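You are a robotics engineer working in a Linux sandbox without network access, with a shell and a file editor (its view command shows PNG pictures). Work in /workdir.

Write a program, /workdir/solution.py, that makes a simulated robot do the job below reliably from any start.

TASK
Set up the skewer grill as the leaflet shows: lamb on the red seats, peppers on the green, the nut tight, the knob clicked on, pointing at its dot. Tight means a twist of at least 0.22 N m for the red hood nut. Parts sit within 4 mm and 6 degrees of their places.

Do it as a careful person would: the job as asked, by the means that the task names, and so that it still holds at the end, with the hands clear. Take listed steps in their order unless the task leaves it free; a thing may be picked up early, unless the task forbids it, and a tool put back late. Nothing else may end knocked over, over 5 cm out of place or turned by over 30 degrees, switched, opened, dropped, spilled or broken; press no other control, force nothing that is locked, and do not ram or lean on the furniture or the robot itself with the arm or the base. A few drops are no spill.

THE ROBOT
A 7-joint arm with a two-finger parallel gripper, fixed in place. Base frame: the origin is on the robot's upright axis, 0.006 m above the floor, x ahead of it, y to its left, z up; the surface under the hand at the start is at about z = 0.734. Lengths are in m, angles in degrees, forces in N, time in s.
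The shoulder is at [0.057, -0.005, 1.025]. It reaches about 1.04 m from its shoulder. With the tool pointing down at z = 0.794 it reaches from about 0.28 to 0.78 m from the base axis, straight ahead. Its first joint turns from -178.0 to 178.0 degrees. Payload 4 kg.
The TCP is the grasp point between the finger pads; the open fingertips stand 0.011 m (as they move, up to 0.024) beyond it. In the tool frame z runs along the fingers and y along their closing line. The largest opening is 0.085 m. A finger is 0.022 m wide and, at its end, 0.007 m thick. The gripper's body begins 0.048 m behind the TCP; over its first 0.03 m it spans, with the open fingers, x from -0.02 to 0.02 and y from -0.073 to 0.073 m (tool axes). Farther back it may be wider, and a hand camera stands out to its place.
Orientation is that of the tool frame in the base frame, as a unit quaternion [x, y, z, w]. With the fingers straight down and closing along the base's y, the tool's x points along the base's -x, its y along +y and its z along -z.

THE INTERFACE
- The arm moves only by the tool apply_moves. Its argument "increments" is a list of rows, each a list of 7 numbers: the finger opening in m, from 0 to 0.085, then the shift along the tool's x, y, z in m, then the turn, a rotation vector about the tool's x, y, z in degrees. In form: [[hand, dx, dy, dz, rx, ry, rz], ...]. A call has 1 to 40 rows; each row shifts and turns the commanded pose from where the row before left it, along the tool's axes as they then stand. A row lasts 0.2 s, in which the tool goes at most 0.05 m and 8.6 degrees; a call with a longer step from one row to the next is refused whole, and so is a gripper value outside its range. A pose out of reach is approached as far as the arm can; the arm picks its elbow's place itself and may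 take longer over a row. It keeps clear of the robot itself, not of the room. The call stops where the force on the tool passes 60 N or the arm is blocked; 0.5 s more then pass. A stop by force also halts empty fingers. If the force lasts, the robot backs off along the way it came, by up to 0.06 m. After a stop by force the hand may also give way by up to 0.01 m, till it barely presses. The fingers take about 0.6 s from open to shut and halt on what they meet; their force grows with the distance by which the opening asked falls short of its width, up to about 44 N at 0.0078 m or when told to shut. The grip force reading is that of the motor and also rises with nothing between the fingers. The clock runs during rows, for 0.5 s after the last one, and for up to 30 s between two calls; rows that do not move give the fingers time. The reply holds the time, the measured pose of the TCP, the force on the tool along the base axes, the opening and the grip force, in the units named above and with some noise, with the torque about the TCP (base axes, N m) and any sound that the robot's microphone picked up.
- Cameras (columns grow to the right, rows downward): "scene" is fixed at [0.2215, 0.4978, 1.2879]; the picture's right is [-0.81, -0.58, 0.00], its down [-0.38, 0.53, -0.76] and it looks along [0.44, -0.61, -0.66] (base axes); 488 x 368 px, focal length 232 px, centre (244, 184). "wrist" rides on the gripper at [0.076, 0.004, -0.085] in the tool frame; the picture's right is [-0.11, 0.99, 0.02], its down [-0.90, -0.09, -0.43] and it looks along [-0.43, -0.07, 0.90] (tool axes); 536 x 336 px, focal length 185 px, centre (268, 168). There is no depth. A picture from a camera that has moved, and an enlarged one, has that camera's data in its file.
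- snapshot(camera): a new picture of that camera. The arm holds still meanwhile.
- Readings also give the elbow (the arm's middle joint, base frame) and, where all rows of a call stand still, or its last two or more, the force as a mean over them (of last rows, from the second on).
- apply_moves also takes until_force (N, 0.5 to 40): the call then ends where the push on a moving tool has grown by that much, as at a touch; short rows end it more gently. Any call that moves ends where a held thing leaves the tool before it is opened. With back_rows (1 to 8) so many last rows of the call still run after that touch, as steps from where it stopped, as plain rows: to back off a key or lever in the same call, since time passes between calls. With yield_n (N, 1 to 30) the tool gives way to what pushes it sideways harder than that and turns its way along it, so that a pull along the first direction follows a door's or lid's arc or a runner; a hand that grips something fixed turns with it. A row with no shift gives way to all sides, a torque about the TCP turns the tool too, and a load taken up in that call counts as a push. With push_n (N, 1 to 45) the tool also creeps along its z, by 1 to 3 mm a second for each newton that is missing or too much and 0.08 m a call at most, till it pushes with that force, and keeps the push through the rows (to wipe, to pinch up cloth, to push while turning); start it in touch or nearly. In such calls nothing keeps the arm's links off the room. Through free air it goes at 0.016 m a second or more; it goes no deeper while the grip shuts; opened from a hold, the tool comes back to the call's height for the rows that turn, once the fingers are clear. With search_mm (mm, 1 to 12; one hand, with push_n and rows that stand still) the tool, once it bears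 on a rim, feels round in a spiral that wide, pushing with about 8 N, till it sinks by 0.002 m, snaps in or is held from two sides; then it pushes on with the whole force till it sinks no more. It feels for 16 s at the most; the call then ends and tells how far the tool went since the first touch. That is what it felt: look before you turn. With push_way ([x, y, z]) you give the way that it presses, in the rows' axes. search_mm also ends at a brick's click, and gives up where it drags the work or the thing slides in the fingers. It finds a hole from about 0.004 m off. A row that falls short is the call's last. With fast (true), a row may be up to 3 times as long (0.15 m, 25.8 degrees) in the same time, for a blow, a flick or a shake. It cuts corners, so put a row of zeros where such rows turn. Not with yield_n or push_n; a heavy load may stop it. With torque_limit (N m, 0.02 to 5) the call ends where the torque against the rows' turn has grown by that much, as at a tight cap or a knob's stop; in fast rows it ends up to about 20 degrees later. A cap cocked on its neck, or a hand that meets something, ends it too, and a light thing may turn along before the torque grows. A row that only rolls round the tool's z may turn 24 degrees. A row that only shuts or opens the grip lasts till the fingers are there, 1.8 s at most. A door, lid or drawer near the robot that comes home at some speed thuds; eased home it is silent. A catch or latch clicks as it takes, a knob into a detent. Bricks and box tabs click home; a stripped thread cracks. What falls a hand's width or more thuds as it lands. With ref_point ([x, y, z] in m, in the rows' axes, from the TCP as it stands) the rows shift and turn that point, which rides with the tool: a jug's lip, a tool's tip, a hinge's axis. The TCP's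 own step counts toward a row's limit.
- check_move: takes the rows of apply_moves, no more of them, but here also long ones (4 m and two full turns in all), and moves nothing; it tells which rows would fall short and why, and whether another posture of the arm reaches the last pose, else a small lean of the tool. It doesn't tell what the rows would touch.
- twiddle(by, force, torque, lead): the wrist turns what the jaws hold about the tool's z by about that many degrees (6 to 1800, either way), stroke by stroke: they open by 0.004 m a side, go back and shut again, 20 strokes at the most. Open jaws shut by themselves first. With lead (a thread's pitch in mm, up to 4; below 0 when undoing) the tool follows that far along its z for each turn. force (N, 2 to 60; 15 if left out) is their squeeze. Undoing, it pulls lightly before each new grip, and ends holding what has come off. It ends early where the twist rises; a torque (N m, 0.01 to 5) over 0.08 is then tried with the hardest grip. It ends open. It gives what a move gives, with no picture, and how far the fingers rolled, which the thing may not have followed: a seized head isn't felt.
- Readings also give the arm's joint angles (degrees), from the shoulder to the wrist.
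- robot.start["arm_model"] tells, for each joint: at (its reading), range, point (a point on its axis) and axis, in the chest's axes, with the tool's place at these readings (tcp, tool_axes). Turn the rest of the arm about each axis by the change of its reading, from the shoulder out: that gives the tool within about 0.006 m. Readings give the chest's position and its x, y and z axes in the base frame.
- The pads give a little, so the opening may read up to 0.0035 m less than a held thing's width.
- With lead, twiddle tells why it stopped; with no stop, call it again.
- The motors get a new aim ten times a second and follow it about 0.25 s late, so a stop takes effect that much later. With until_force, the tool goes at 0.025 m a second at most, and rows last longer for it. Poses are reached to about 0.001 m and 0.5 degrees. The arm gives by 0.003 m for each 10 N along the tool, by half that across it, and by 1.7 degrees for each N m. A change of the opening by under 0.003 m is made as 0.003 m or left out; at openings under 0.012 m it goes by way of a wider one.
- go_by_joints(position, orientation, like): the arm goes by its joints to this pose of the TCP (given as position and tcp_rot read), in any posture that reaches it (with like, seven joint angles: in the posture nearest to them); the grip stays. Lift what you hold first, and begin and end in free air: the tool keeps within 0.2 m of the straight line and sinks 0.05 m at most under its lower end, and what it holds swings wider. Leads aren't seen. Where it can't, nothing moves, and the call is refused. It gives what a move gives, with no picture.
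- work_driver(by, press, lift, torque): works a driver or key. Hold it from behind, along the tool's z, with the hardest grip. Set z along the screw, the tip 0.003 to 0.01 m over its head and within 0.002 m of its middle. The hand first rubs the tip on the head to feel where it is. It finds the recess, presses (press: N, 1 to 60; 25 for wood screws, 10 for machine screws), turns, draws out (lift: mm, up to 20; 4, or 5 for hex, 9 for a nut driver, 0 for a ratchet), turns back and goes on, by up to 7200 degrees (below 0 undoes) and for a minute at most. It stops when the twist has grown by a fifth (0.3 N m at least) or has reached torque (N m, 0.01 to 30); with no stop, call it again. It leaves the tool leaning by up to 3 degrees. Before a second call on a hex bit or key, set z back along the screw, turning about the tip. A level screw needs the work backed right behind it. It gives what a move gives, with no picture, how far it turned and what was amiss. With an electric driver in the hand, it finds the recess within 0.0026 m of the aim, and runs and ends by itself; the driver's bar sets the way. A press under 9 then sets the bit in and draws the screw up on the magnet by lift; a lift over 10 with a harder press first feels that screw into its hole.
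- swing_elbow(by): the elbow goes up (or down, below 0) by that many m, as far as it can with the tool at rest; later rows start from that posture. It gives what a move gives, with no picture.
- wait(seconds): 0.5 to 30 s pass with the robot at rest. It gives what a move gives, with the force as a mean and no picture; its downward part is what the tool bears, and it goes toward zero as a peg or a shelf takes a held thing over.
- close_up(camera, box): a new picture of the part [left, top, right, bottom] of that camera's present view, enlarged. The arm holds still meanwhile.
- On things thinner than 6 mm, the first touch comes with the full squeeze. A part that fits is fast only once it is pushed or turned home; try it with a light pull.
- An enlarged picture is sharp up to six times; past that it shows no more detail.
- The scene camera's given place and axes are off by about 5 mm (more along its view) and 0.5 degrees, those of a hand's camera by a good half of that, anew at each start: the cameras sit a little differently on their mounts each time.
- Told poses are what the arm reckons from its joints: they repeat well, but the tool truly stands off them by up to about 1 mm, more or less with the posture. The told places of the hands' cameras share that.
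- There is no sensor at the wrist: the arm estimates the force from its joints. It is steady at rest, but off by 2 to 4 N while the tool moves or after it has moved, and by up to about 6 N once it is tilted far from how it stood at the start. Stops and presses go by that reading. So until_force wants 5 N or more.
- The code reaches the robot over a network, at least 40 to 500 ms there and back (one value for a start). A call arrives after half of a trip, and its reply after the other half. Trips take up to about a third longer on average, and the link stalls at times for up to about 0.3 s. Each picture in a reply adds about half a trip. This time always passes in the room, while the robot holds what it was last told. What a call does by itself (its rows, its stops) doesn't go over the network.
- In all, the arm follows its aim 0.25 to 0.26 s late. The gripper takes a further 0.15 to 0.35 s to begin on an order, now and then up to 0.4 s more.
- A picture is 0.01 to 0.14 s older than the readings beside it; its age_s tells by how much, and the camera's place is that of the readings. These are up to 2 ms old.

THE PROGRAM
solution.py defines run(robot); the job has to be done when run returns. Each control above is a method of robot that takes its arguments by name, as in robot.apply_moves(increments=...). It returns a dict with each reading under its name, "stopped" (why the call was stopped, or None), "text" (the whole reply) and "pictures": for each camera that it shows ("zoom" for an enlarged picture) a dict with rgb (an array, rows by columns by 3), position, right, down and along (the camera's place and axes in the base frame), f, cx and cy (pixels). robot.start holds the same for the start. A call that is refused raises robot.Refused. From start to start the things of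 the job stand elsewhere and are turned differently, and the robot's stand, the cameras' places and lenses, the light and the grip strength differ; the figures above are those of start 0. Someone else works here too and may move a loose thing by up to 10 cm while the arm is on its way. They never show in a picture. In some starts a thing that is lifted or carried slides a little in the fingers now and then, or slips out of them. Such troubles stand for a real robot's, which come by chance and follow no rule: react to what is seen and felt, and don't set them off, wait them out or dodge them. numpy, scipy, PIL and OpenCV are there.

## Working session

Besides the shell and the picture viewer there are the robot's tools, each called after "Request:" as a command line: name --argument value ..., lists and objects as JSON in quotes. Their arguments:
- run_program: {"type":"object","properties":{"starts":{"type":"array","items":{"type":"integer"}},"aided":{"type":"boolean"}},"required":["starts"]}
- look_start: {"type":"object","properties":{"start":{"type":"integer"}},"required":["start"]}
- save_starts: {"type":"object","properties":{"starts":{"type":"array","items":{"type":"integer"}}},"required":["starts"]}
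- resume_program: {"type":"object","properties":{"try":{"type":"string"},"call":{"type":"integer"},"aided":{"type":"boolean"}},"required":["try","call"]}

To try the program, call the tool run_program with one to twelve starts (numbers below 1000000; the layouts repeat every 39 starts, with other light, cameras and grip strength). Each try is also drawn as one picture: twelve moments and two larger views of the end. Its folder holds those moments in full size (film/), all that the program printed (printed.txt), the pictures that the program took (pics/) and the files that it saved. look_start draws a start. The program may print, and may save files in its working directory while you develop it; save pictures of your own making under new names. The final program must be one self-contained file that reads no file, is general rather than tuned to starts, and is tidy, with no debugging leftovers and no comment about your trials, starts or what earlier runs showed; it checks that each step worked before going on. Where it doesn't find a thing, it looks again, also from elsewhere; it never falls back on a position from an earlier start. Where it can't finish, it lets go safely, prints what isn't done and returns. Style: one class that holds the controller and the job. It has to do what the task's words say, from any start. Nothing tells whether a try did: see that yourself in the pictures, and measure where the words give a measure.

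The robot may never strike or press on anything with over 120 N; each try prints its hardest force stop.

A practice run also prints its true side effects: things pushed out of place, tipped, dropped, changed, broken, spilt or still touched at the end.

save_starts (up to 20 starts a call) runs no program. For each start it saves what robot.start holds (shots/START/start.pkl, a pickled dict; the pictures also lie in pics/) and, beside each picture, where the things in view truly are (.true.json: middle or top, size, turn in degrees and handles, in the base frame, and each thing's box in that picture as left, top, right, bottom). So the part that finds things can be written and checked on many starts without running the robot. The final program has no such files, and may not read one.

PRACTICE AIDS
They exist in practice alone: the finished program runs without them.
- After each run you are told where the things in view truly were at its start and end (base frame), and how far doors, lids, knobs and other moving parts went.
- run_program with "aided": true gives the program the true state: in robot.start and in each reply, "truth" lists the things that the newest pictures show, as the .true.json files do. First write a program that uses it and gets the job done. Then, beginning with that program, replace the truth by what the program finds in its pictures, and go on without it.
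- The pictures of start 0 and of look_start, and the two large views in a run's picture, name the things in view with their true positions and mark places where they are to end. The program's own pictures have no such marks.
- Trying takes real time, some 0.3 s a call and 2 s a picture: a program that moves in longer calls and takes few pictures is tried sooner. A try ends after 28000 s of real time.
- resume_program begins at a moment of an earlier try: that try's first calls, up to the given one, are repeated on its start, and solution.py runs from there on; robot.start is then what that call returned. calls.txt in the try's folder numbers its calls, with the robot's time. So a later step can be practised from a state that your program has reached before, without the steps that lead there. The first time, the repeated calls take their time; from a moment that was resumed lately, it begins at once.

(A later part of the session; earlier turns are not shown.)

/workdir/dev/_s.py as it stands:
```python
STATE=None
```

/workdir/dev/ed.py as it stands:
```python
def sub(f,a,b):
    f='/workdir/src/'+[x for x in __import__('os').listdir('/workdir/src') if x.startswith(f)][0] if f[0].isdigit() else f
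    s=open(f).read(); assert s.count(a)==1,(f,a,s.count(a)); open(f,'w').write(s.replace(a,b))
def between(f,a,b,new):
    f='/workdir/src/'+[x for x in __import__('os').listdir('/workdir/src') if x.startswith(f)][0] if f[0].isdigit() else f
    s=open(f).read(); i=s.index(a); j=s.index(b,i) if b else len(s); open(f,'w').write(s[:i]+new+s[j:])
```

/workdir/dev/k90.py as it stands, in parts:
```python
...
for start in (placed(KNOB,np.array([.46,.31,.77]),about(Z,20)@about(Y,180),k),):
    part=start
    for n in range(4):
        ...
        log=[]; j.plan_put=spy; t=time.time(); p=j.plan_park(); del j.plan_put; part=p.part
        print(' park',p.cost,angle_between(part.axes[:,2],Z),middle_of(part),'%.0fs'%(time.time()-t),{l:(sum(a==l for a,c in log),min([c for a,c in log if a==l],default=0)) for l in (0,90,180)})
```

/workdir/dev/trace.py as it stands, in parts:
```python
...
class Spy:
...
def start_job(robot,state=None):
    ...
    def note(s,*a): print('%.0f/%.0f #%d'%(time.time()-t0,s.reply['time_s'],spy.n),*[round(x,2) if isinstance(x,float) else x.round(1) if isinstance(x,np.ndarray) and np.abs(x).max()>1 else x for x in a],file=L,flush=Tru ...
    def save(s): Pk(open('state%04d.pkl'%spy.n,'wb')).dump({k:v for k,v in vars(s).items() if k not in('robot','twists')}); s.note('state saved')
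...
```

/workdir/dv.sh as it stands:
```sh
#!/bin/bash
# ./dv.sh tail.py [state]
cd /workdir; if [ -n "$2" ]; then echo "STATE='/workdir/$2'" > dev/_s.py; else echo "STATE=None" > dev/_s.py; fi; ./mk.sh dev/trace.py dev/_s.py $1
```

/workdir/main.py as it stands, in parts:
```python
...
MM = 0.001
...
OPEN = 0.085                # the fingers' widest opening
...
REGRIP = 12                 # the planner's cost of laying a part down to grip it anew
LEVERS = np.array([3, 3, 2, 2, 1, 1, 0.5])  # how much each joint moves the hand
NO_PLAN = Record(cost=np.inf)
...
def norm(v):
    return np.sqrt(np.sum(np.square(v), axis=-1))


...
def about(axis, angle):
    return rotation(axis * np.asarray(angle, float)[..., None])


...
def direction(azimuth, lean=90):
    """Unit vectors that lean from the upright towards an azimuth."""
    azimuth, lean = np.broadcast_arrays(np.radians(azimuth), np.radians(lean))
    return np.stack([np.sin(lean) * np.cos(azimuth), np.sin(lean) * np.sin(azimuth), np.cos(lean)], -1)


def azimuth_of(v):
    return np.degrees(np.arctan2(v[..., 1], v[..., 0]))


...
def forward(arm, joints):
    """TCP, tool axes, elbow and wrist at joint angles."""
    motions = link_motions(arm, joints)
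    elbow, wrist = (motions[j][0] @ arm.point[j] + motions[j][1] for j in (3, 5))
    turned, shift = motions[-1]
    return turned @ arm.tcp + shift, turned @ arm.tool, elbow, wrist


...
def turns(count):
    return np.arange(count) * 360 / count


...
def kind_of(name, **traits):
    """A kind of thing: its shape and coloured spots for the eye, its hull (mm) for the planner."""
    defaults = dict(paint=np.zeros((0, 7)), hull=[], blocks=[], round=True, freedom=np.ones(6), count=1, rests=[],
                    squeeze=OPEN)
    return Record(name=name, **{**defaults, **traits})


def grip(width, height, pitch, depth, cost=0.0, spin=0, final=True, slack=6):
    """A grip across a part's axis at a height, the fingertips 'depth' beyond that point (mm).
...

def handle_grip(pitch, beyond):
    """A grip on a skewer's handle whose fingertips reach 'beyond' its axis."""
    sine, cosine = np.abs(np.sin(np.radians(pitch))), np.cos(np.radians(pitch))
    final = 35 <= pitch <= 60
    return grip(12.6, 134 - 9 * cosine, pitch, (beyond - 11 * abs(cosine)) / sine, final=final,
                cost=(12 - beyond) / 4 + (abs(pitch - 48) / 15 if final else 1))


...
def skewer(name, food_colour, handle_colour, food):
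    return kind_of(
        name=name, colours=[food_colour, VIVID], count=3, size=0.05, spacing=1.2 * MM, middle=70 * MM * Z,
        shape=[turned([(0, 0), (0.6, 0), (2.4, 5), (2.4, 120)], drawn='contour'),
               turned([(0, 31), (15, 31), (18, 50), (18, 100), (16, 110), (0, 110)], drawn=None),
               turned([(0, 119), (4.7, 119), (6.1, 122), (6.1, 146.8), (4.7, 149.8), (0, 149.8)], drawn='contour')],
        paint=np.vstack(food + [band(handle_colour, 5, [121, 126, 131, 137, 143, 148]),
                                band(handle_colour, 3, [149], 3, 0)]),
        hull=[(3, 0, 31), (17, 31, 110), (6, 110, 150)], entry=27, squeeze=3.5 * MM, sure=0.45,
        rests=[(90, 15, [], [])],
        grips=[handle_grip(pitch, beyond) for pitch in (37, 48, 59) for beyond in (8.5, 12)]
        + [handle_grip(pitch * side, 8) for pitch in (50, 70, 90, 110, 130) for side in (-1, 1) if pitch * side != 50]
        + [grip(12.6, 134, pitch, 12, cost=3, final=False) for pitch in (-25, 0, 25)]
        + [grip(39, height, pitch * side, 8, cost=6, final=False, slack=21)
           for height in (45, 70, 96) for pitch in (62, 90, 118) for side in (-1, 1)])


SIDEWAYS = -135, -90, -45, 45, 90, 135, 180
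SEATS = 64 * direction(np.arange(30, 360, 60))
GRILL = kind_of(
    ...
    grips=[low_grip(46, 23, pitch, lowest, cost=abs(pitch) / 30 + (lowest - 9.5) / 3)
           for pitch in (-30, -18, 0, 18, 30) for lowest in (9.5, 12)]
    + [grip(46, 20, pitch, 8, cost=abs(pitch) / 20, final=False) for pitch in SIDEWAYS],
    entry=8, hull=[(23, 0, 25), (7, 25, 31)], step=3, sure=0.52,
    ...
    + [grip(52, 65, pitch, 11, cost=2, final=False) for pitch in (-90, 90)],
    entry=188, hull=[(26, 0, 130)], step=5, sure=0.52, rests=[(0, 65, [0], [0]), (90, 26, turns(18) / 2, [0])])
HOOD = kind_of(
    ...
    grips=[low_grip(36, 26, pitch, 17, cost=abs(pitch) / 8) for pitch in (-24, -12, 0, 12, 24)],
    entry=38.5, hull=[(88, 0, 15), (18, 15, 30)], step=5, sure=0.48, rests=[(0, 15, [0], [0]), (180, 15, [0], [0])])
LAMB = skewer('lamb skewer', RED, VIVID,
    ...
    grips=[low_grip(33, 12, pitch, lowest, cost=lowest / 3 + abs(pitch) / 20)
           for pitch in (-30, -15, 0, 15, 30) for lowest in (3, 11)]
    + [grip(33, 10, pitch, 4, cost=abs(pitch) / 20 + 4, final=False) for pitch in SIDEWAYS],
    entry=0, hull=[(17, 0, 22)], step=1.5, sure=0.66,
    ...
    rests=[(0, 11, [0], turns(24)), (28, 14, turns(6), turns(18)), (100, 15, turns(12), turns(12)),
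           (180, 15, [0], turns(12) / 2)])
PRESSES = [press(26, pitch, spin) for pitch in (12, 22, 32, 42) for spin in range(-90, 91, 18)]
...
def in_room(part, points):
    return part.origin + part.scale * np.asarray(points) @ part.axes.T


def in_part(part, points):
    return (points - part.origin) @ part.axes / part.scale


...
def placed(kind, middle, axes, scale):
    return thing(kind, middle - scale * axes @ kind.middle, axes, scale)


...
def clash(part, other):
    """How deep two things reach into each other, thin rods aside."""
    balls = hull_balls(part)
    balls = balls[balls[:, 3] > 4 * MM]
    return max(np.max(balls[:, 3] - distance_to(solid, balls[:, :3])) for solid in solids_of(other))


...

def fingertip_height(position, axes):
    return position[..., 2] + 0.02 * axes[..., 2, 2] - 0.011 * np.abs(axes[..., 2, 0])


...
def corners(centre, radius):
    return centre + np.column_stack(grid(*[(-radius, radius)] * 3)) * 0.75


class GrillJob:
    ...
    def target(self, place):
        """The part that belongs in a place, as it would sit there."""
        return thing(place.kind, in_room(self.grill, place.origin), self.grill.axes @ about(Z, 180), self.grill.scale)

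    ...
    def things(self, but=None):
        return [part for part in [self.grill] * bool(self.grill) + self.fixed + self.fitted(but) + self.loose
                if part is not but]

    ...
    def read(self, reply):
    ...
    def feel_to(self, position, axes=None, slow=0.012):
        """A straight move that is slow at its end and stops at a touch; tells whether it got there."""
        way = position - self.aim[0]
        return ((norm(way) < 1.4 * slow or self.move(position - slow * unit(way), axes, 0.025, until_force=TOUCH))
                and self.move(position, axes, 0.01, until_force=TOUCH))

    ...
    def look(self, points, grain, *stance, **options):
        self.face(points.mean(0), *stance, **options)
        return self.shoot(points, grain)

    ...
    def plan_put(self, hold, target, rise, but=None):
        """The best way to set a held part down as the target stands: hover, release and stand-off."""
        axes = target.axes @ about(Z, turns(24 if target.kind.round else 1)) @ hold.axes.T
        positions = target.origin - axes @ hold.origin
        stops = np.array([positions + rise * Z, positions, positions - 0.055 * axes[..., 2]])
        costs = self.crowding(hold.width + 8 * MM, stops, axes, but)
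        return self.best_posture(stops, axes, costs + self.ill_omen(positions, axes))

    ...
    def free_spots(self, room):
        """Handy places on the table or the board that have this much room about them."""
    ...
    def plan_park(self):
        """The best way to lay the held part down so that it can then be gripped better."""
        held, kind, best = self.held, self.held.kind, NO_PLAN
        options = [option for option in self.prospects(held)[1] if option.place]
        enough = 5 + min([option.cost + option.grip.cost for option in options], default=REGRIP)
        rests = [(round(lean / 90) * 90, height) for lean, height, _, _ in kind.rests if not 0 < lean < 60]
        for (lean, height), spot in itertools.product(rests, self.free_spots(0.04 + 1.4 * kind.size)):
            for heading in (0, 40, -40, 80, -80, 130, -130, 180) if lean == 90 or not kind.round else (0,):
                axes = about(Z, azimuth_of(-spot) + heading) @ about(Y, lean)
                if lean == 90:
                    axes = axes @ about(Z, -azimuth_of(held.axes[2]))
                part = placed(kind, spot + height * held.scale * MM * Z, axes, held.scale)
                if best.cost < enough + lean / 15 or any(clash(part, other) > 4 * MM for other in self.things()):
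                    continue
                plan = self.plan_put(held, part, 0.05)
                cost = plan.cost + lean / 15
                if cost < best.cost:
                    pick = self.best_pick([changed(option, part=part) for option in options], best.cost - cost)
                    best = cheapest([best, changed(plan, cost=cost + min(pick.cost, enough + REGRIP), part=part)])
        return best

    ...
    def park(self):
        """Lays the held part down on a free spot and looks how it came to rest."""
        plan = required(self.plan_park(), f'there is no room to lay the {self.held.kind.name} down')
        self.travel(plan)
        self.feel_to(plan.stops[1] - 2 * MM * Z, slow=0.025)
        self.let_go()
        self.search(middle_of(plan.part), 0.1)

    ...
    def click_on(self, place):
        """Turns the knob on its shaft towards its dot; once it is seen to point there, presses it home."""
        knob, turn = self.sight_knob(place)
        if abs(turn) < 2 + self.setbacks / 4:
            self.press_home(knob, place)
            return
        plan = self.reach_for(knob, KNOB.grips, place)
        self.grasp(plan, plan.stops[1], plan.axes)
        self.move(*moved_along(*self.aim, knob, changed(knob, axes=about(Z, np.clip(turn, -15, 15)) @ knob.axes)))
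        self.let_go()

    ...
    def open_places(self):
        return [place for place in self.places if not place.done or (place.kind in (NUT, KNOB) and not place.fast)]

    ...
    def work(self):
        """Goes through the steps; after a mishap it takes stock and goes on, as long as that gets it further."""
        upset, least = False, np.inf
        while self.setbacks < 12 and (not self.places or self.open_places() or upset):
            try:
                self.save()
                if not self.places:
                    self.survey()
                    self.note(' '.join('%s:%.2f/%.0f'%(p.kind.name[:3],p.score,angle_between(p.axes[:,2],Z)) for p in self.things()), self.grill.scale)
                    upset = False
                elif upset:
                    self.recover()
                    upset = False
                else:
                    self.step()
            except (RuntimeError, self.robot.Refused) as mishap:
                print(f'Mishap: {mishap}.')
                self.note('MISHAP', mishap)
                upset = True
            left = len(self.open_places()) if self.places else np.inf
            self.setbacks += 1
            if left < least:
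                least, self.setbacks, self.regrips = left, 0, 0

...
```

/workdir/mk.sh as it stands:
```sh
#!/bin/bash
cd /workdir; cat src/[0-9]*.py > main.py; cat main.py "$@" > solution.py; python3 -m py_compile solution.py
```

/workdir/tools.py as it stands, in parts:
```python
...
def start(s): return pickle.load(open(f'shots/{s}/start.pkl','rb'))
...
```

```bash
cd /workdir && cat > /tmp/e.py <<'EOF'
exec(open('dev/ed.py').read())
sub('35',"SIDEWAYS = -135, -90, -45, 45, 90, 135, 180\n","")
sub('35',"def handle_grip(",'''def side_grips(width, height, depth, cost=0, spins=(0,)):
    """Grips for a short part that has fallen over; past a pitch of 90, it takes two turns to stand it up."""
    return [grip(width, height, pitch, depth, cost + (pitch / 40) ** 2, spin, final=False)
            for pitch in (-135, -90, -45, 45, 75, 135, 180) for spin in spins]


def handle_grip(''')
sub('35',"[grip(46, 20, pitch, 8, cost=abs(pitch) / 20, final=False) for pitch in SIDEWAYS]","side_grips(46, 20, 8, 1)")
sub('35',"""(3, 11)]
    + [grip(33, 10, pitch, 4, cost=abs(pitch) / 20 + 4, final=False) for pitch in SIDEWAYS]""","(3, 11)] + side_grips(33, 10, 4, 5)")
sub('35',"""(-1, 1)]
    + [grip(32, 7, pitch, 4, cost=abs(pitch) / 20, spin=spin, final=False) for pitch in SIDEWAYS for spin in turns(12)]""","""(-1, 1)]
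    + side_grips(32, 7, 4, 1, turns(12))""")
sub('35',"(9.5, 12)]\n    + side_grips","(9.5, 12)] + side_grips")
sub('35',"cost=0, spins=(0,)):","cost, spins=(0,)):")
sub('35',"           (180, 15, [0], turns(12) / 2)])","           (125, 13, turns(18), [-90, 90]), (180, 15, [0], turns(12) / 2)])")
sub('35',"""its hull (mm) for the planner.\"\"\"
""","""its hull (mm) for the planner.

    'rests' are the poses in which it is sought (lean, height of its middle, azimuths, spins), and 'lays'
    the leans at which it may be set down; let go at 40 degrees, a short part rocks onto its foot.
    \"\"\"
""")
sub('35',"squeeze=OPEN)","lays=(0, 40, 90, 180), squeeze=OPEN)")
sub('35',"rests=[(90, 15, [], [])],\n","lays=[90],\n")
sub('35',"    entry=188, hull=[(26, 0, 130)], step=5, sure=0.52, rests","    entry=188, hull=[(26, 0, 130)], step=5, sure=0.52, lays=(0, 90),\n    rests")
sub('35',"step=5, sure=0.48, rests","step=5, sure=0.48, lays=[0],\n    rests")
between('65',"        rests = [(round(lean / 90)","                if cost < best.cost:",'''        for lean, spot in itertools.product(kind.lays, self.free_spots(0.04 + 1.4 * kind.size)):
            for heading in (0, 40, -40, 80, -80, 130, -130, 180) if lean % 180 or not kind.round else (0,):
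                azimuth, cost = azimuth_of(-spot) + heading, (lean / 25) ** 2
                part = laid(held, spot, azimuth, round(lean / 90) * 90)
                if best.cost < enough + cost or any(clash(part, other) > 4 * MM for other in self.things()):
                    continue
                plan = self.plan_put(held, laid(held, spot, azimuth, lean), 0.05)
                cost += plan.cost
''')
sub('50',"def fingertip_height(",'''def laid(held, spot, azimuth, lean):
    """A held part as it would touch a level spot, leaning away from the hand and towards an azimuth."""
    axes = about(Z, azimuth) @ about(Y, lean) @ about(Z, -azimuth_of(held.axes[2]))
    rims = np.array([(-radius, 0, z) for radius, *ends in held.kind.hull for z in ends]) * MM
    height = np.max((held.kind.middle - rims) @ direction(0, lean)) * held.scale
    return placed(held.kind, spot + height * Z, axes, held.scale)


def fingertip_height(''')
sub('70',"self.feel_to(plan.stops[1] - 2 * MM * Z, slow=0.025)","self.feel_to(plan.stops[1] - 3 * MM * Z, slow=0.025)")
sub('70',"abs(turn) < 2 + self.setbacks / 4","abs(turn) < min(2 + self.setbacks / 4, 4.5)")
sub('70',"self.setbacks < 12 and","self.setbacks < PATIENCE and")
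sub('00',"LEVERS = ","PATIENCE = 18               # attempts in a row without progress before the job is given up\nLEVERS = ")
EOF
python /tmp/e.py && ./mk.sh && sed -i 's/^for start in .*/for start in [placed(KNOB,np.array([.46,.31,.7555+h*MM*k]),about(Z,a)@about(Y,l)@about(Z,s),k) for l,h,s in((180,15,0),(125,13,90),(96,15,0)) for a in (20,140,260)]:/; s/^    part=start/    part=start; j.regrips=0; print("==",angle_between(part.axes[:,2],Z).round())/; s/for l in (0,90,180)/for l in (0,40,90,180)/; s/min(\[c for a,c in log if a==l\],default=0)/round(min([c for a,c in log if a==l],default=0),1)/' dev/k90.py && python dev/k90.py; grep -n "entry=27" -A2 main.py
```

```text
== 180.0
pick 18.040993468571557 pitch -135 final False False 1s
 park 26.642379619269796 89.99999999999999 [0.456 0.311 0.771] 8s {0: (80, inf), 40: (80, inf), 90: (80, 0.7), 180: (0, 0)}
pick 5.9945977097485 pitch 42 final True True 1s
== 180.0
pick 18.01304158121878 pitch -135 final False False 1s
 park 37.3252978593064 89.99999999999999 [0.553 0.345 0.761] 7s {0: (80, inf), 40: (80, inf), 90: (80, 0.8), 180: (0, 0)}
pick 23.4361023373897 pitch -90 final False False 1s
 park 10.982703732815029 0.0 [0.456 0.311 0.766] 3s {0: (80, inf), 40: (4, 1.2), 90: (0, 0), 180: (0, 0)}
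pick 0.3908286618919776 pitch 32 final True True 1s
== 180.0
pick 17.79841075800906 pitch -135 final False False 1s
 park 27.250250661210437 89.99999999999999 [0.456 0.311 0.771] 8s {0: (80, inf), 40: (80, inf), 90: (80, 0.8), 180: (0, 0)}
pick 6.480452459917445 pitch 42 final True True 1s
== 125.0
pick 13.003479856541675 pitch -90 final False False 1s
 park 11.591033586613126 0.0 [0.456 0.311 0.766] 3s {0: (80, inf), 40: (5, 1.2), 90: (0, 0), 180: (0, 0)}
pick 0.895360797114094 pitch 32 final True True 1s
== 125.0
pick 11.142641213856393 pitch 75 final False False 1s
 park 11.714933851430033 0.0 [0.456 0.311 0.766] 3s {0: (80, inf), 40: (3, 1.0), 90: (0, 0), 180: (0, 0)}
pick 1.3130031551488015 pitch 42 final True True 1s
== 125.0
pick 18.31431832395085 pitch -135 final False False 2s
 park 27.284582469138265 89.99999999999999 [0.456 0.311 0.771] 8s {0: (80, inf), 40: (80, inf), 90: (80, 0.6), 180: (0, 0)}
pick 5.708219849781377 pitch 42 final True True 1s
== 96.0
pick 11.900078067289115 pitch -90 final False False 2s
 park 11.820710643717415 0.0 [0.456 0.311 0.766] 3s {0: (80, inf), 40: (4, 1.2), 90: (0, 0), 180: (0, 0)}
pick 1.2914169606541535 pitch 32 final True True 1s
== 96.0
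pick 8.869160491316737 pitch 45 final False False 1s
 park 10.070970639294806 0.0 [0.456 0.311 0.766] 1s {0: (4, 1.0), 40: (0, 0), 90: (0, 0), 180: (0, 0)}
pick 2.207673872469539 pitch 32 final True True 1s
== 96.0
pick 12.434191282787818 pitch 75 final False False 2s
 park 12.035813044598964 0.0 [0.456 0.311 0.766] 3s {0: (80, inf), 40: (2, 1.6), 90: (0, 0), 180: (0, 0)}
pick 1.1060583350332118 pitch 32 final True True 1s
579:        hull=[(3, 0, 31), (17, 31, 110), (6, 110, 150)], entry=27, squeeze=3.5 * MM, sure=0.45,
580-        lays=[90],
581-        grips=[handle_grip(pitch, beyond) for pitch in (37, 48, 59) for beyond in (8.5, 12)]
```

```bash
cd /workdir && python - <<'EOF'
exec(open('dev/ed.py').read())
sub('35',"sure=0.45,\n        lays=[90],","sure=0.45, lays=[90],")
EOF
./mk.sh; cat dev/slips.py | head -30; python dev/slips.py 2>&1 | tail -40 | cut -c1-170
```

```text
exec(open('/workdir/dev/rv.py').read()); sys.path.insert(0,'/workdir/dev'); from touches import calls
import re
R=[]
for d in sorted(sum((glob.glob('/workdir/runs/%s_start*'%a) for a in sys.argv[1:]),[])):
    run=os.path.basename(d); C={c['n']:c for c in calls(run)}; j=job(run,1); L=open(d+'/log.txt').read().split('PLAN ')
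    for b in L[1:]:
        if 'skewer' not in b.split('\n')[0]: continue
        m=re.search(r'#(\d+) pregrasp',b)
        if not m: continue
        n=int(m[1]); p=Up(d+'/fit%04d_0.pkl'%n).load()[-1]
        c=[C[k] for k in range(n+1,n+10) if k in C and float(re.search(r'finger_force: (\S+)',C[k]['text'])[1])>5]
        if not c: continue
        c=c[0]; g=lambda k:eval(re.search(k+r': (.*)',c['text'])[1]); j.held=None
        j.read({'joint angles':c['q'],'position':c['p'],'tcp_rot':g('tcp_rot'),'finger_gap':g('finger_gap')}); h=relative(p,j.position,j.axes)
        pts=in_room(h,np.outer(np.linspace(.122,.147,51),Z)); tip=fingertip(j.gap); ins=(abs(pts[:,0])<.011)&(pts[:,2]<tip)
        R.append((round(angle_between(p.axes[:,2],Z))>45,round(np.degrees(np.arctan2(-h.axes[0,2],-h.axes[2,2]))),round(ins.sum()*.5),round((tip-pts[ins,2].min(initial=1))*1000,1),g('finger_force'),'SLIP %s#%d'%(run[9:],n) if 'slipped' in b else ''))
for lying in (False,True):
    for k,g in itertools.groupby(sorted(r for r in R if r[0]==lying),lambda r:round(r[1]/11.9)):
        print('lying' if lying else 'upright',' '.join('%d/%d/%.0f/%.0fN%s'%r[1:] for r in g))
```

```bash
cd /workdir && cat > dev/drop.py <<'EOF'

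def run(robot):
    j,L=start_job(robot,STATE); J=GrillJob
    rng=np.random.default_rng(int(abs(robot.start['pictures']['wrist']['rgb'].astype(int).sum())))
    todo={'knob':0,'nut':0,'cup':rng.integers(2,6),rng.choice(['lamb skewer','pepper skewer']):rng.integers(0,3),rng.choice(['guard','hood']):0}
    j.note('DROPS',todo); armed={}; bj=J.by_joints; ins=J.insert
    def insert(s,place):
        n=place.kind.name
        if n in todo:
            todo[n]-=1
            if todo[n]<0: armed['to']=s.target(place).origin; armed['d']=rng.uniform(.1,.9)*norm((s.position-armed['to'])[:2])+.02
        try: return ins(s,place)
        finally: armed.clear()
    def by_joints(s,joints,position,axes):
        if armed and s.held:
            for u in np.linspace(.1,1,10):
                q=s.joints+u*(joints-s.joints); p,a=forward(s.arm,q)[:2]
                if norm((p-armed['to'])[:2])<armed['d'] and bj(s,q,p,a):
                    n=s.held.kind.name; del todo[n]; armed.clear(); s.note('DROP',n,'at',in_part(s.grill,p))
                    s.robot.apply_moves(increments=[[min(float(s.gap)+.012,.085),0,0,0,0,0,0]]*5)
                    r=s.robot.apply_moves(increments=[[float(s.opening),0,0,0,0,0,0]]); r['stopped']='left the tool'; s.read(r)
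        return bj(s,joints,position,axes)
    J.insert=insert; J.by_joints=by_joints
    try: j.run()
    except BaseException: traceback.print_exc(file=L)
    j.save(); j.note('END',[p.kind.name for p in j.open_places()],'cpu %.0f'%time.process_time())
    try:
        for az in (-90,0,90): j.look(corners(in_room(j.grill,.11*Z),.19),.45,az,62,.38)
    except BaseException: traceback.print_exc(file=L)
    L.close()
PATIENCE=9
EOF
./dv.sh dev/drop.py; python -c "import solution"; df -h /workdir | tail -1; cat lg
```

```text
/dev/vda        252G   14G   68G  17% /
#!/usr/bin/env python3
# compact log: ./lg RUN... (anomalies only) or ./lg -a FROM TO RUN
import sys,re
a=sys.argv[1:]; rng=None
if a[0]=='-a': rng=int(a[1]),int(a[2]); a=a[3:]
for r in a:
    out=[]; n=0; last=''; seq=''; ref=0
    def flush():
        global seq
        if seq: out.append('  ok:'+seq); seq=''
    for l in open('/workdir/runs/%s/log.txt'%r):
        m=re.match(r'(\d+/\d+) #(\d+) (.*)',l)
        if m: last=m[1]; n=int(m[2]); l='#%d %s'%(n,m[3])
        l=re.sub(r' +',' ',l.strip()).replace('[ ','[').replace(' ]',']').replace('array','').replace(' skewer','')
        if re.match(r'[~^ ]*$|Traceback',l) or 'state saved' in l: continue
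        if rng:
            if rng[0]<=n<=rng[1]: out.append(l[:210])
            continue
        w=l.split(); v=[float(x) for x in re.findall(r'-?\d+\.\d*(?:e-?\d+)?',l)]; k=w[1] if len(w)>1 else ''
        if w[0]=='REFUSED': ref+=1; continue
        l=re.sub(r"(, )?'stops so far': '[^']*'(, )?",'',l); l=l.replace('; the commanded pose is now the measured one','').replace('it sank and bears again, or is held from two sides','sank').replace('the tool went since the first touch','went').replace('apply_moves ','').replace("'stopped': 'stopped in ","'")
        if '{}' in l or "{'stopped': 'touch'}" in l: continue
        if k=='found' and v[3]>.48: seq+=' +'+w[2][0]; continue
        if w[0]=='call' and ("{'stopped': 'touch'}" in l or ('twiddle' in l and ('stopped' not in l or 'torque asked' in l)) or "'snap'" in l): continue
        if k=='PLAN': seq+=' %s%s@%d'%(w[2][:3],'*'*('None' in l),n); continue
        if k=='pregrasp' and v[1]>.38 and max(map(abs,v[2:]))<2.5: continue
        if k=='hold' and v[0]>.45 and max(map(abs,v[1:4]))<4.5 and max(map(abs,v[4:]))<3: continue
        if k=='point' and v[0]>.5 and max(map(abs,v[1:]))<14: continue
        if k=='grill' and v[0]>.35 and max(map(abs,v[1:]))<1.8: continue
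        if k=='height' and abs(v[0])<3.2: continue
        if k=='sits' and ((v[0]>.45 and sum(x*x for x in v[1:4])<8 and v[4]<4.8) or v[0]<.27): continue
        if k=='inspect' and v[0]>.42 and max(map(abs,v[1:]))<1.5: continue
        if k=='after': continue
        if k=='rolled': seq+=' r%.0f'%v[0]; continue
        if k.startswith('gri:'): l='#%d %d parts '%(n,len(w)-5)+' '.join(x for x in w[1:-1] if float(x[4:8])<.5)
        flush(); out.append(l[:190])
    flush(); print('==',r,last,'refused',ref)
    if len(out)>45: out=out[:30]+['...']+out[-14:]
    print('\n'.join(out))
```

Request:
run_program --starts '[90,43,58,65]' --aided true

```text
start 90: the program ran to its end; ended at 2385 s after 1530 calls; force stops 0; side effects: none; picture: runs/037_start90/film.png
truly, at the start (base frame, m): skewer grill middle [0.428, 0.075, 0.856], turned -69.0 degrees; drip cup middle [0.402, 0.238, 0.772], turned -104.0 degrees; drip cup middle [0.334, 0.325, 0.772], turned 87.0 degrees; drip cup middle [0.325, 0.249, 0.772], turned 170.0 degrees; drip cup middle [0.474, 0.402, 0.772], turned 24.0 degrees; drip cup middle [0.456, 0.311, 0.772], turned 26.0 degrees; drip cup middle [0.462, 0.23, 0.772], turned 77.0 degrees; lamb skewer middle [0.569, -0.083, 0.828], turned -78.0 degrees; pepper skewer middle [0.567, -0.215, 0.828], turned -65.0 degrees; lamb skewer middle [0.644, -0.12, 0.761], turned -27.0 degrees; pepper skewer middle [0.648, -0.252, 0.762], turned 3.0 degrees; lamb skewer middle [0.57, -0.17, 0.828], turned -89.0 degrees; pepper skewer middle [0.699, -0.275, 0.762], turned 141.0 degrees; heater guard middle [0.657, 0.387, 0.809], turned 136.0 degrees; grill hood middle [0.409, -0.149, 0.77], turned -167.0 degrees; red hood nut middle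 [0.573, 0.3, 0.767], turned 144.0 degrees
truly, at the end (base frame, m): skewer grill middle [0.429, 0.075, 0.856], turned -69.0 degrees; drip cup middle [0.491, 0.131, 0.799], turned -101.0 degrees; drip cup middle [0.392, 0.093, 0.799], turned -141.0 degrees; drip cup middle [0.431, 0.141, 0.799], turned -133.0 degrees; drip cup middle [0.414, 0.037, 0.799], turned -161.0 degrees; drip cup middle [0.474, 0.027, 0.799], turned 34.0 degrees; drip cup middle [0.514, 0.073, 0.799], turned 112.0 degrees; lamb skewer middle [0.491, 0.136, 0.86], turned -61.0 degrees; pepper skewer middle [0.515, 0.07, 0.861], turned -25.0 degrees; lamb skewer middle [0.389, 0.097, 0.861], turned 12.0 degrees; pepper skewer middle [0.433, 0.145, 0.86], turned -94.0 degrees; lamb skewer middle [0.474, 0.024, 0.861], turned -122.0 degrees; pepper skewer middle [0.415, 0.033, 0.861], turned 162.0 degrees; heater guard middle [0.452, 0.084, 0.847], turned -22.0 degrees; grill hood middle [0.451, 0.084, 0.942], turned -90.0 degrees; red hood nut middle [0.452, 0.084, 0.967], turned 85.0 degrees
Mishap: the cup slipped out of the fingers.
Mishap: the guard slipped out of the fingers.
Mishap: the lamb skewer slipped out of the fingers.
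Mishap: the lamb skewer cannot be fitted as it is held.
Mishap: the arm has no free way.
Mishap: the hood is not where it was.
Mishap: the nut slipped out of the fingers.
Mishap: the knob slipped out of the fingers.
The grill is set up.

start 43: the program ran to its end; ended at 1694 s after 965 calls; force stops 0; side effects: none; picture: runs/037_start43/film.png
truly, at the start (base frame, m): skewer grill middle [0.557, 0.019, 0.857], turned -119.0 degrees; drip cup middle [0.482, 0.349, 0.774], turned 159.0 degrees; drip cup middle [0.478, 0.221, 0.774], turned 64.0 degrees; drip cup middle [0.569, 0.312, 0.774], turned -168.0 degrees; drip cup middle [0.663, 0.387, 0.763], turned -86.0 degrees; drip cup middle [0.585, 0.259, 0.774], turned -130.0 degrees; drip cup middle [0.558, 0.164, 0.774], turned -99.0 degrees; lamb skewer middle [0.597, -0.168, 0.829], turned -114.0 degrees; pepper skewer middle [0.563, -0.246, 0.829], turned -114.0 degrees; lamb skewer middle [0.662, -0.236, 0.764], turned -5.0 degrees; pepper skewer middle [0.527, -0.324, 0.829], turned -114.0 degrees; lamb skewer middle [0.546, -0.285, 0.829], turned -114.0 degrees; pepper skewer middle [0.628, -0.364, 0.765], turned 121.0 degrees; heater guard middle [0.798, 0.313, 0.81], turned -133.0 degrees; grill hood middle [0.385, -0.163, 0.772], turned 47.0 degrees; red hood nut middle [0.631, 0.233, 0.77], turned 129.0 degrees
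truly, at the end (base frame, m): skewer grill middle [0.557, 0.019, 0.857], turned -119.0 degrees; drip cup middle [0.61, -0.045, 0.801], turned 126.0 degrees; drip cup middle [0.55, -0.046, 0.801], turned 85.0 degrees; drip cup middle [0.548, 0.058, 0.801], turned -167.0 degrees; drip cup middle [0.518, 0.007, 0.801], turned -69.0 degrees; drip cup middle [0.609, 0.058, 0.801], turned -148.0 degrees; drip cup middle [0.639, 0.007, 0.801], turned -125.0 degrees; lamb skewer middle [0.641, 0.01, 0.862], turned -144.0 degrees; pepper skewer middle [0.608, -0.049, 0.862], turned 81.0 degrees; lamb skewer middle [0.48, 0.345, 0.774], turned -53.0 degrees; pepper skewer middle [0.517, 0.004, 0.862], turned -76.0 degrees; lamb skewer middle [0.548, 0.061, 0.862], turned 106.0 degrees; pepper skewer middle [0.61, 0.061, 0.862], turned -93.0 degrees; heater guard middle [0.579, 0.007, 0.849], turned -124.0 degrees; grill hood middle [0.385, -0.163, 0.772], turned 47.0 degrees; red hood nut middle [0.634, 0.235, 0.77], turned 130.0 degrees
Mishap: the cup was not gripped.
Mishap: the cup slipped out of the fingers.
Mishap: the lamb skewer slipped out of the fingers.
Mishap: the lamb skewer is not where it was.
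Mishap: the lamb skewer is not where it was.
Mishap: the skewer's point is out of sight.
Mishap: the skewer's point is out of sight.
Not done: lamb skewer, hood, nut, knob

start 58: the program ran to its end; ended at 1036 s after 791 calls; force stops 0; side effects: none; picture: runs/037_start58/film.png
truly, at the start (base frame, m): skewer grill middle [0.575, -0.013, 0.848], turned -99.0 degrees; drip cup middle [0.631, 0.348, 0.759], turned -173.0 degrees; drip cup middle [0.517, 0.262, 0.749], turned 11.0 degrees; drip cup middle [0.692, 0.132, 0.759], turned -101.0 degrees; drip cup middle [0.702, 0.277, 0.759], turned -69.0 degrees; drip cup middle [0.612, 0.27, 0.759], turned 96.0 degrees; drip cup middle [0.634, 0.179, 0.759], turned 114.0 degrees; lamb skewer middle [0.624, -0.172, 0.819], turned -95.0 degrees; pepper skewer middle [0.612, -0.308, 0.819], turned -105.0 degrees; lamb skewer middle [0.701, -0.244, 0.75], turned 155.0 degrees; pepper skewer middle [0.608, -0.352, 0.819], turned -104.0 degrees; lamb skewer middle [0.741, -0.249, 0.75], turned 133.0 degrees; pepper skewer middle [0.672, -0.424, 0.751], turned -68.0 degrees; heater guard middle [0.853, 0.218, 0.799], turned -32.0 degrees; grill hood middle [0.435, -0.245, 0.759], turned -152.0 degrees; red hood nut middle [0.689, 0.205, 0.755], turned -151.0 degrees
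truly, at the end (base frame, m): skewer grill middle [0.575, -0.013, 0.848], turned -99.0 degrees; drip cup middle [0.551, 0.023, 0.789], turned -11.0 degrees; drip cup middle [0.542, -0.041, 0.789], turned -41.0 degrees; drip cup middle [0.61, 0.046, 0.789], turned 27.0 degrees; drip cup middle [0.591, -0.079, 0.789], turned 105.0 degrees; drip cup middle [0.66, 0.006, 0.789], turned -130.0 degrees; drip cup middle [0.651, -0.058, 0.789], turned -44.0 degrees; lamb skewer middle [0.624, -0.172, 0.819], turned -95.0 degrees; pepper skewer middle [0.612, -0.308, 0.819], turned -105.0 degrees; pepper skewer middle [0.608, -0.352, 0.819], turned -104.0 degrees; pepper skewer middle [0.672, -0.424, 0.751], turned -68.0 degrees; heater guard middle [0.982, 0.451, 0.76], turned 35.0 degrees; grill hood middle [0.435, -0.245, 0.759], turned -152.0 degrees; red hood nut middle [0.688, 0.205, 0.755], turned -151.0 degrees; orange timer knob middle [0.807, 0.143, 0.746], turned 128.0 degrees; skewer board middle [0.487, -0.274, 0.753], turned -95.0 degrees
Mishap: the cup slipped out of the fingers.
Mishap: the cup is not where it was.
Mishap: the cup slipped out of the fingers.
Mishap: the guard slipped out of the fingers.
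Mishap: no guard can be gripped.
Mishap: no guard can be gripped.
Mishap: no guard can be gripped.
Mishap: no guard can be gripped.
Not done: guard, pepper skewer, lamb skewer, pepper skewer, lamb skewer, pepper skewer, lamb skewer, hood, nut, knob

start 65: the program ran to its end; ended at 1272 s after 733 calls; force stops 0; side effects: none; picture: runs/037_start65/film.png
truly, at the start (base frame, m): skewer grill middle [0.579, 0.192, 0.844], turned -85.0 degrees; drip cup middle [0.43, 0.528, 0.751], turned 121.0 degrees; drip cup middle [0.435, 0.357, 0.76], turned -106.0 degrees; drip cup middle [0.449, 0.303, 0.76], turned -17.0 degrees; drip cup middle [0.484, 0.481, 0.76], turned -18.0 degrees; drip cup middle [0.535, 0.388, 0.76], turned -113.0 degrees; drip cup middle [0.56, 0.333, 0.76], turned 30.0 degrees; lamb skewer middle [0.705, -0.147, 0.817], turned -92.0 degrees; pepper skewer middle [0.708, -0.019, 0.817], turned -111.0 degrees; lamb skewer middle [0.651, -0.087, 0.76], turned -17.0 degrees; pepper skewer middle [0.75, -0.195, 0.752], turned -17.0 degrees; lamb skewer middle [0.705, -0.104, 0.817], turned -92.0 degrees; pepper skewer middle [0.597, -0.291, 0.751], turned 58.0 degrees; heater guard middle [0.711, 0.438, 0.798], turned -82.0 degrees; grill hood middle [0.437, -0.131, 0.76], turned 175.0 degrees; red hood nut middle [0.677, 0.368, 0.756], turned 0.0 degrees
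truly, at the end (base frame, m): skewer grill middle [0.579, 0.192, 0.844], turned -85.0 degrees; drip cup middle [0.658, 0.169, 0.789], turned 73.0 degrees; drip cup middle [0.549, 0.221, 0.789], turned -7.0 degrees; drip cup middle [0.598, 0.256, 0.789], turned -6.0 degrees; drip cup middle [0.554, 0.16, 0.789], turned 81.0 degrees; drip cup middle [0.61, 0.134, 0.789], turned -160.0 degrees; drip cup middle [0.653, 0.23, 0.789], turned 156.0 degrees; lamb skewer middle [0.705, -0.147, 0.817], turned -92.0 degrees; pepper skewer middle [0.708, -0.019, 0.817], turned -111.0 degrees; lamb skewer middle [0.651, -0.087, 0.76], turned -17.0 degrees; pepper skewer middle [0.75, -0.195, 0.752], turned -17.0 degrees; lamb skewer middle [0.705, -0.104, 0.817], turned -92.0 degrees; pepper skewer middle [0.597, -0.291, 0.751], turned 58.0 degrees; heater guard middle [0.717, 0.223, 0.761], turned 13.0 degrees; grill hood middle [0.437, -0.131, 0.76], turned 175.0 degrees; red hood nut middle [0.595, 0.422, 0.756], turned 22.0 degrees
Mishap: the cup is not where it was.
Mishap: the cup slipped out of the fingers.
Mishap: the guard slipped out of the fingers.
Mishap: no guard can be gripped.
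Mishap: no guard can be gripped.
Mishap: no guard can be gripped.
Mishap: no guard can be gripped.
Not done: guard, pepper skewer, lamb skewer, pepper skewer, lamb skewer, pepper skewer, lamb skewer, hood, nut, knob
```

```bash
cd /workdir && python final.py && ./lg 037_start43 037_start58 037_start65 | cut -c1-170
```

```text
2142 lines; over 120: 0
== 037_start43 1565/1657 refused 2
#0 DROPS {'knob': 0, 'nut': 0, 'cup': 3, 'lamb': 2, 'hood': 0}
#89 16 parts gri:0.00/0
  ok: cup@89 cup@115 cup@141
#152 MISHAP the cup was not gripped
  ok: +c cup@201 cup@226
#241 DROP cup at [0.081 -0.228 0.12]
#243 MISHAP the cup slipped out of the fingers
  ok: +c cup@292 cup@316 cup@341 gua@368 pep@401 lam@443 pep@480 pep@518 lam@555 lam@591
#606 DROP lamb at [-0.196 0.229 0.115]
call 607 {'heard': 'thud'} F [-0.3, 0.5, -2.1]
#608 MISHAP the lamb slipped out of the fingers
  ok: +l lam@656
#662 MISHAP the lamb is not where it was
  ok: lam@710
#714 MISHAP the lamb is not where it was
  ok: lam@763
#780 point 0.01 [-56.3 -0.1 14.5]
#780 MISHAP the's point is out of sight
  ok: +l lam@860
#883 point 0.0 [-61.5 0.7 17.1]
#883 MISHAP the's point is out of sight
  ok: +l
#941 END ['lamb', 'hood', 'nut', 'knob'] cpu 216
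== 037_start58 1122/1009 refused 1
#0 DROPS {'knob': 0, 'nut': 0, 'cup': 5, 'lamb': 2, 'guard': 0}
#89 16 parts gri:0.00/0
  ok: cup@89 cup@117 cup@143
call 156 {'row 11: the held thing left the tool'} F [-0.1, -0.9, -0.2]
#156 MISHAP the cup slipped out of the fingers
  ok: +c cup@204
#208 MISHAP the cup is not where it was
  ok: cup@256 cup@282 cup@306 cup@333
#346 hold 0.76 [-2.2 -0.8 0.4] [3. -0.4 -1.2]
#347 DROP cup at [0.082 -0.18 0.116]
#349 MISHAP the cup slipped out of the fingers
  ok: +c cup@397 gua@424
#439 DROP guard at [-0.205 -0.243 0.185]
#441 MISHAP the guard slipped out of the fingers
  ok: +g
#489 MISHAP no guard can be gripped
  ok: +g
#573 MISHAP no guard can be gripped
  ok: +g
#657 MISHAP no guard can be gripped
  ok: +g
#742 MISHAP no guard can be gripped
#768 END ['guard', 'pepper', 'lamb', 'pepper', 'lamb', 'pepper', 'lamb', 'hood', 'nut', 'knob'] cpu 263
== 037_start65 1250/1239 refused 0
#0 DROPS {'knob': 0, 'nut': 0, 'cup': 4, 'lamb': 1, 'guard': 0}
#89 16 parts gri:0.00/0
  ok: cup@89 cup@117
#123 pregrasp 0.57 0.07 [-0.006 -0.003 0.017]
#123 MISHAP the cup is not where it was
  ok: +c cup@171 cup@197 cup@224 cup@251
#267 DROP cup at [0.073 -0.169 0.119]
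#269 MISHAP the cup slipped out of the fingers
  ok: +c cup@317 cup@343 gua@370
#385 DROP guard at [-0.122 -0.145 0.245]
#387 MISHAP the guard slipped out of the fingers
  ok: +g +n
#435 MISHAP no guard can be gripped
  ok: +g
#519 MISHAP no guard can be gripped
  ok: +g
#604 MISHAP no guard can be gripped
  ok: +g
#688 MISHAP no guard can be gripped
#714 END ['guard', 'pepper', 'lamb', 'pepper', 'lamb', 'pepper', 'lamb', 'hood', 'nut', 'knob'] cpu 255
```

```bash
cd /workdir && python - <<'EOF'
import cv2,numpy as np
ims=[cv2.imread('runs/037_start%d/film.png'%s)[600:] for s in (58,65)]
cv2.imwrite('v/a.png',np.vstack(ims))
EOF
```

```text
(no output)
```

View /workdir/v/a.png

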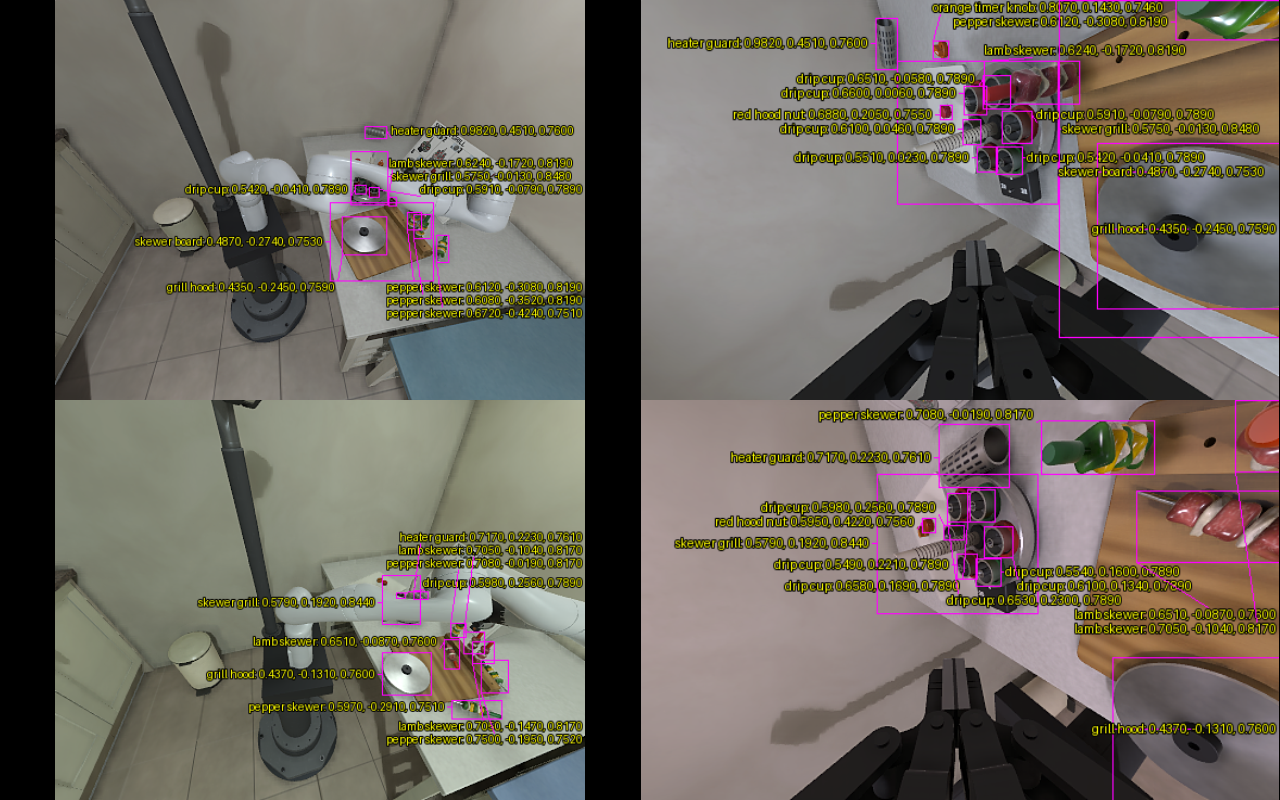

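```bash
cd /workdir && ./lg -a 650 900 037_start43 | cut -c1-170; ./lg 037_start90 | cut -c1-170; grep -A9 -E "^# (77[0-6]|86[6-9]|87[0-4]|56[0-9]) " runs/037_start43/texts.txt | grep -E "^#|finger" | cut -c1-60 | tr '\n' ' ' | sed 's/# /\n/g' | cut -c1-130; ls runs/037_start43/view07[6-9]* runs/037_start43/view08[6-9]*
```

```text
== 037_start43 1565/1657 refused 0
#656 found lamb [0.659 -0.215 0.763] 0.71 92
#656 PLAN lamb [0.678 -0.151 0.765] -8.28 [0. 0.064 0.044] [-0.857 0. -0.515]
#662 pregrasp 0.68 0.55 [-0.083 -0.045 -0.071]
#662 MISHAP the lamb is not where it was
#686 inspect 0.57 [0.269 0.5 0.] 0.17
#686 sits cup 0.75 [0.759 0.431 0.941] 0.11
#686 sits guard 0.68 [0. 1.2 0.8] 0.09
#686 sits pepper 0.68 [0.527 -0.132 0.768] 3.07
#686 sits pepper 0.68 [0.3 -0. 1.1] 2.85
#686 sits lamb 0.66 [-0.577 -0.151 0.993] 3.36
#686 sits pepper 0.66 [-0.1 -0.2 1.3] 1.13
#686 sits lamb 0.66 [-0.2 -0.6 1.1] 2.81
#710 PLAN lamb [0.677 -0.15 0.766] -1.04 [0. 0.064 0.044] [-0.743 0. -0.669]
#714 pregrasp 0.66 0.43 [-0.096 -0.069 0.014]
#714 MISHAP the lamb is not where it was
#739 inspect 0.58 [0.34 0.295 0.] 0.07
#739 sits cup 0.7 [0.7 0.5 1.1] 0.49
#739 sits guard 0.71 [0.03 0.962 0.827] 0.04
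#739 sits pepper 0.7 [0.4 0.6 1.5] 3.37
#739 sits pepper 0.58 [0.365 0.305 0.764] 3.16
#739 sits lamb 0.63 [-0.032 0.14 0.354] 3.02
#739 sits pepper 0.58 [0.038 -0.065 0.986] 1.27
#739 sits lamb 0.59 [0.21 -0.498 0.562] 2.78
#763 PLAN lamb [0.678 -0.151 0.768] 4.28 [0. 0.064 0.044] [-0.857 0. -0.515]
#767 pregrasp 0.67 0.43 [0.012 -0.016 -0.607]
#775 hold 0.75 [-2.2 -0.8 1.6] [0. -0. -0.]
#780 hold 0.8 [-0.607 -0.074 0.727] [0. -0. -0.]
#780 point 0.01 [-56.3 -0.1 14.5]
#780 MISHAP the's point is out of sight
#812 found lamb [0.482 0.355 0.774] 0.75 93
...
#836 sits guard 0.68 [0.125 0.918 0.882] 0.12
#836 sits pepper 0.72 [0.5 -0.1 1.5] 3.15
#836 sits pepper 0.65 [0.033 0.064 0.972] 2.97
#836 sits lamb 0.69 [0.6 0. 1.6] 3.1
#836 sits pepper 0.69 [-0.5 -0.2 1.4] 1.18
#836 sits lamb 0.62 [0.4 -0.4 1.1] 2.52
#860 PLAN lamb [0.532 0.399 0.777] -7.53 [0. 0.064 0.044] [-0.857 0. -0.515]
#868 pregrasp 0.77 0.83 [-0. -0.005 0.022]
#876 hold 0.78 [-1.3 -0.8 0.5] [0. 0. -0.]
REFUSED 877 go_by_joints it found no way there; nothing moved [-35. 27. 0. 108. -54. 81. -42.]
REFUSED 877 go_by_joints it found no way there; nothing moved [-13. 13. -13. 122. -47. 45. 2.]
#883 hold 0.81 [-0.461 -0.14 0.574] [0. -0. -0.]
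#883 point 0.0 [-61.5 0.7 17.1]
#883 MISHAP the's point is out of sight
== 037_start90 2932/2358 refused 3
#0 DROPS {'knob': 0, 'nut': 0, 'cup': 5, 'lamb': 1, 'guard': 0}
#89 16 parts gri:0.00/0
  ok: cup@89 cup@117 cup@144 cup@170 cup@197 cup@221
#238 DROP cup at [0.024 -0.229 0.159]
call 239 {'heard': 'thud'} F [0.3, 0.4, 0.4]
#240 MISHAP the cup slipped out of the fingers
  ok: +c cup@289 gua@315
#329 DROP guard at [-0.074 -0.045 0.331]
call 330 {'heard': 'thud'} F [1.4, 1.1, 1.6]
#331 MISHAP the guard slipped out of the fingers
  ok: +g +k gua@380 lam@413 pep@449
#472 hold 0.62 [-3.3 -0. 5.4] [0. -0. -0.]
  ok: lam@486
#500 DROP lamb at [0.032 0.166 0.253]
call 501 {'heard': 'thud'} F [0.9, 0.0, 1.4]
#502 MISHAP the lamb slipped out of the fingers
  ok: +l pep@551 lam@589 lam@631
#654 point 0.27 [-121. 1.9 95.8]
#654 MISHAP the lamb cannot be fitted as it is held
  ok: +l lam@735
#749 MISHAP the arm has no free way
  ok: +l lam@829 pep*@872 +p pep@919 hoo@982
#988 pregrasp 0.49 0.04 [-0.052 0.016 -0.023]
#988 MISHAP the hood is not where it was
  ok: +h hoo@1037 nut@1072
#1088 DROP nut at [-0.046 -0.023 0.272]
#1090 MISHAP the nut slipped out of the fingers
  ok: +n nut@1139
call 1161 {'went': [0.0, -0.0001, -0.0002]} F [-1.2, -1.1, 9.2]
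#1162 searched 1.93
call 1287 {'row 8: the torque grew by the amount asked'} F [1.2, 0.6, 0.2]
call 1291 {'row 3: the torque grew by the amount asked'} F [-0.6, 2.2, 1.1]
call 1295 {'row 2: the torque grew by the amount asked'} F [0.3, 2.7, 0.8]
  ok: kno@1300
#1314 DROP knob at [0.147 0.139 0.225]
call 1315 {'heard': 'thud'} F [-1.3, 0.1, 1.3]
#1316 MISHAP the knob slipped out of the fingers
  ok: +k kno@1426
#1446 height 8.65
call 1447 {'row 6: sank', 'went': [-0.0009, -0.0005, -0.0077]} F [-0.1, -0.7, 3.2]
#1448 searched 1.1
#1468 pointer 0.79 [-0.59 -0.218 0.077] -0.47
#1473 top [0.437 0.396 0.712] 5.09 [-0.669 0. -0.743]
#1508 END [] cpu 494

561 apply_moves {'increments': (2, [0.0239, 0.0006, -0.000 finger_gap: 0.0236 finger_force: 0.0 
562 apply_moves {'increments': (7, [0.0239, 0.0, 0.0, 0.00 finger_gap: 0.0236 finger_force: 0.0 
563 apply_moves {'increments': (7, [0.0239, -0.0, 0.0, 0.0 finger_gap: 0.0236 finger_force: 0.0 
564 apply_moves {'increments': (1, [0.0084, 0.0, 0.0, 0.0, finger_gap: 0.011 finger_force: 17.5 
565 apply_moves {'increments': (12, [0.0084, -0.0034, -0.0 finger_gap: 0.011 finger_force: 16.6 
566 wait {'seconds': 0.5}  finger_gap: 0.011 finger_force: 16.5 
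569 go_by_joints {'position': [0.5455848183712194, -0.0280 finger_gap: 0.011 finger_force: 16.8 
770 apply_moves {'increments': (7, [0.0239, -0.0, -0.0, 0. finger_gap: 0.0239 finger_force: 0.2 
771 apply_moves {'increments': (1, [0.0084, 0.0, 0.0, 0.0, finger_gap: 0.0118 finger_force: 13.7 
772 apply_moves {'increments': (12, [0.0084, 0.0024, 0.001 finger_gap: 0.0118 finger_force: 13.1 
773 wait {'seconds': 0.5}  finger_gap: 0.0118 finger_force: 13.2 
776 go_by_joints {'position': [0.4479112327003532, -0.0433 finger_gap: 0.0118 finger_force: 13.3 
869 apply_moves {'increments': (1, [0.0239, 0.0, 0.0, 0.02 finger_gap: 0.0239 finger_force: 0.0 
870 apply_moves {'increments': (7, [0.0239, 0.0, 0.0, 0.00 finger_gap: 0.0239 finger_force: 0.0 
871 apply_moves {'increments': (6, [0.0239, 0.0, 0.0, 0.00 finger_gap: 0.0239 finger_force: 0.0 
872 apply_moves {'increments': (1, [0.0084, 0.0, 0.0, 0.0, finger_gap: 0.0118 finger_force: 12.1 
873 apply_moves {'increments': (11, [0.0084, 0.0028, 0.0,  finger_gap: 0.0118 finger_force: 12.0 
874 wait {'seconds': 0.5}  finger_gap: 0.0118 finger_force: 12.0 
runs/037_start43/view0763.pkl
runs/037_start43/view0767.pkl
runs/037_start43/view0775.pkl
runs/037_start43/view0780.pkl
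runs/037_start43/view0794.pkl
runs/037_start43/view0860.pkl
runs/037_start43/view0868.pkl
runs/037_start43/view0876.pkl
runs/037_start43/view0883.pkl
runs/037_start43/view0897.pkl
```

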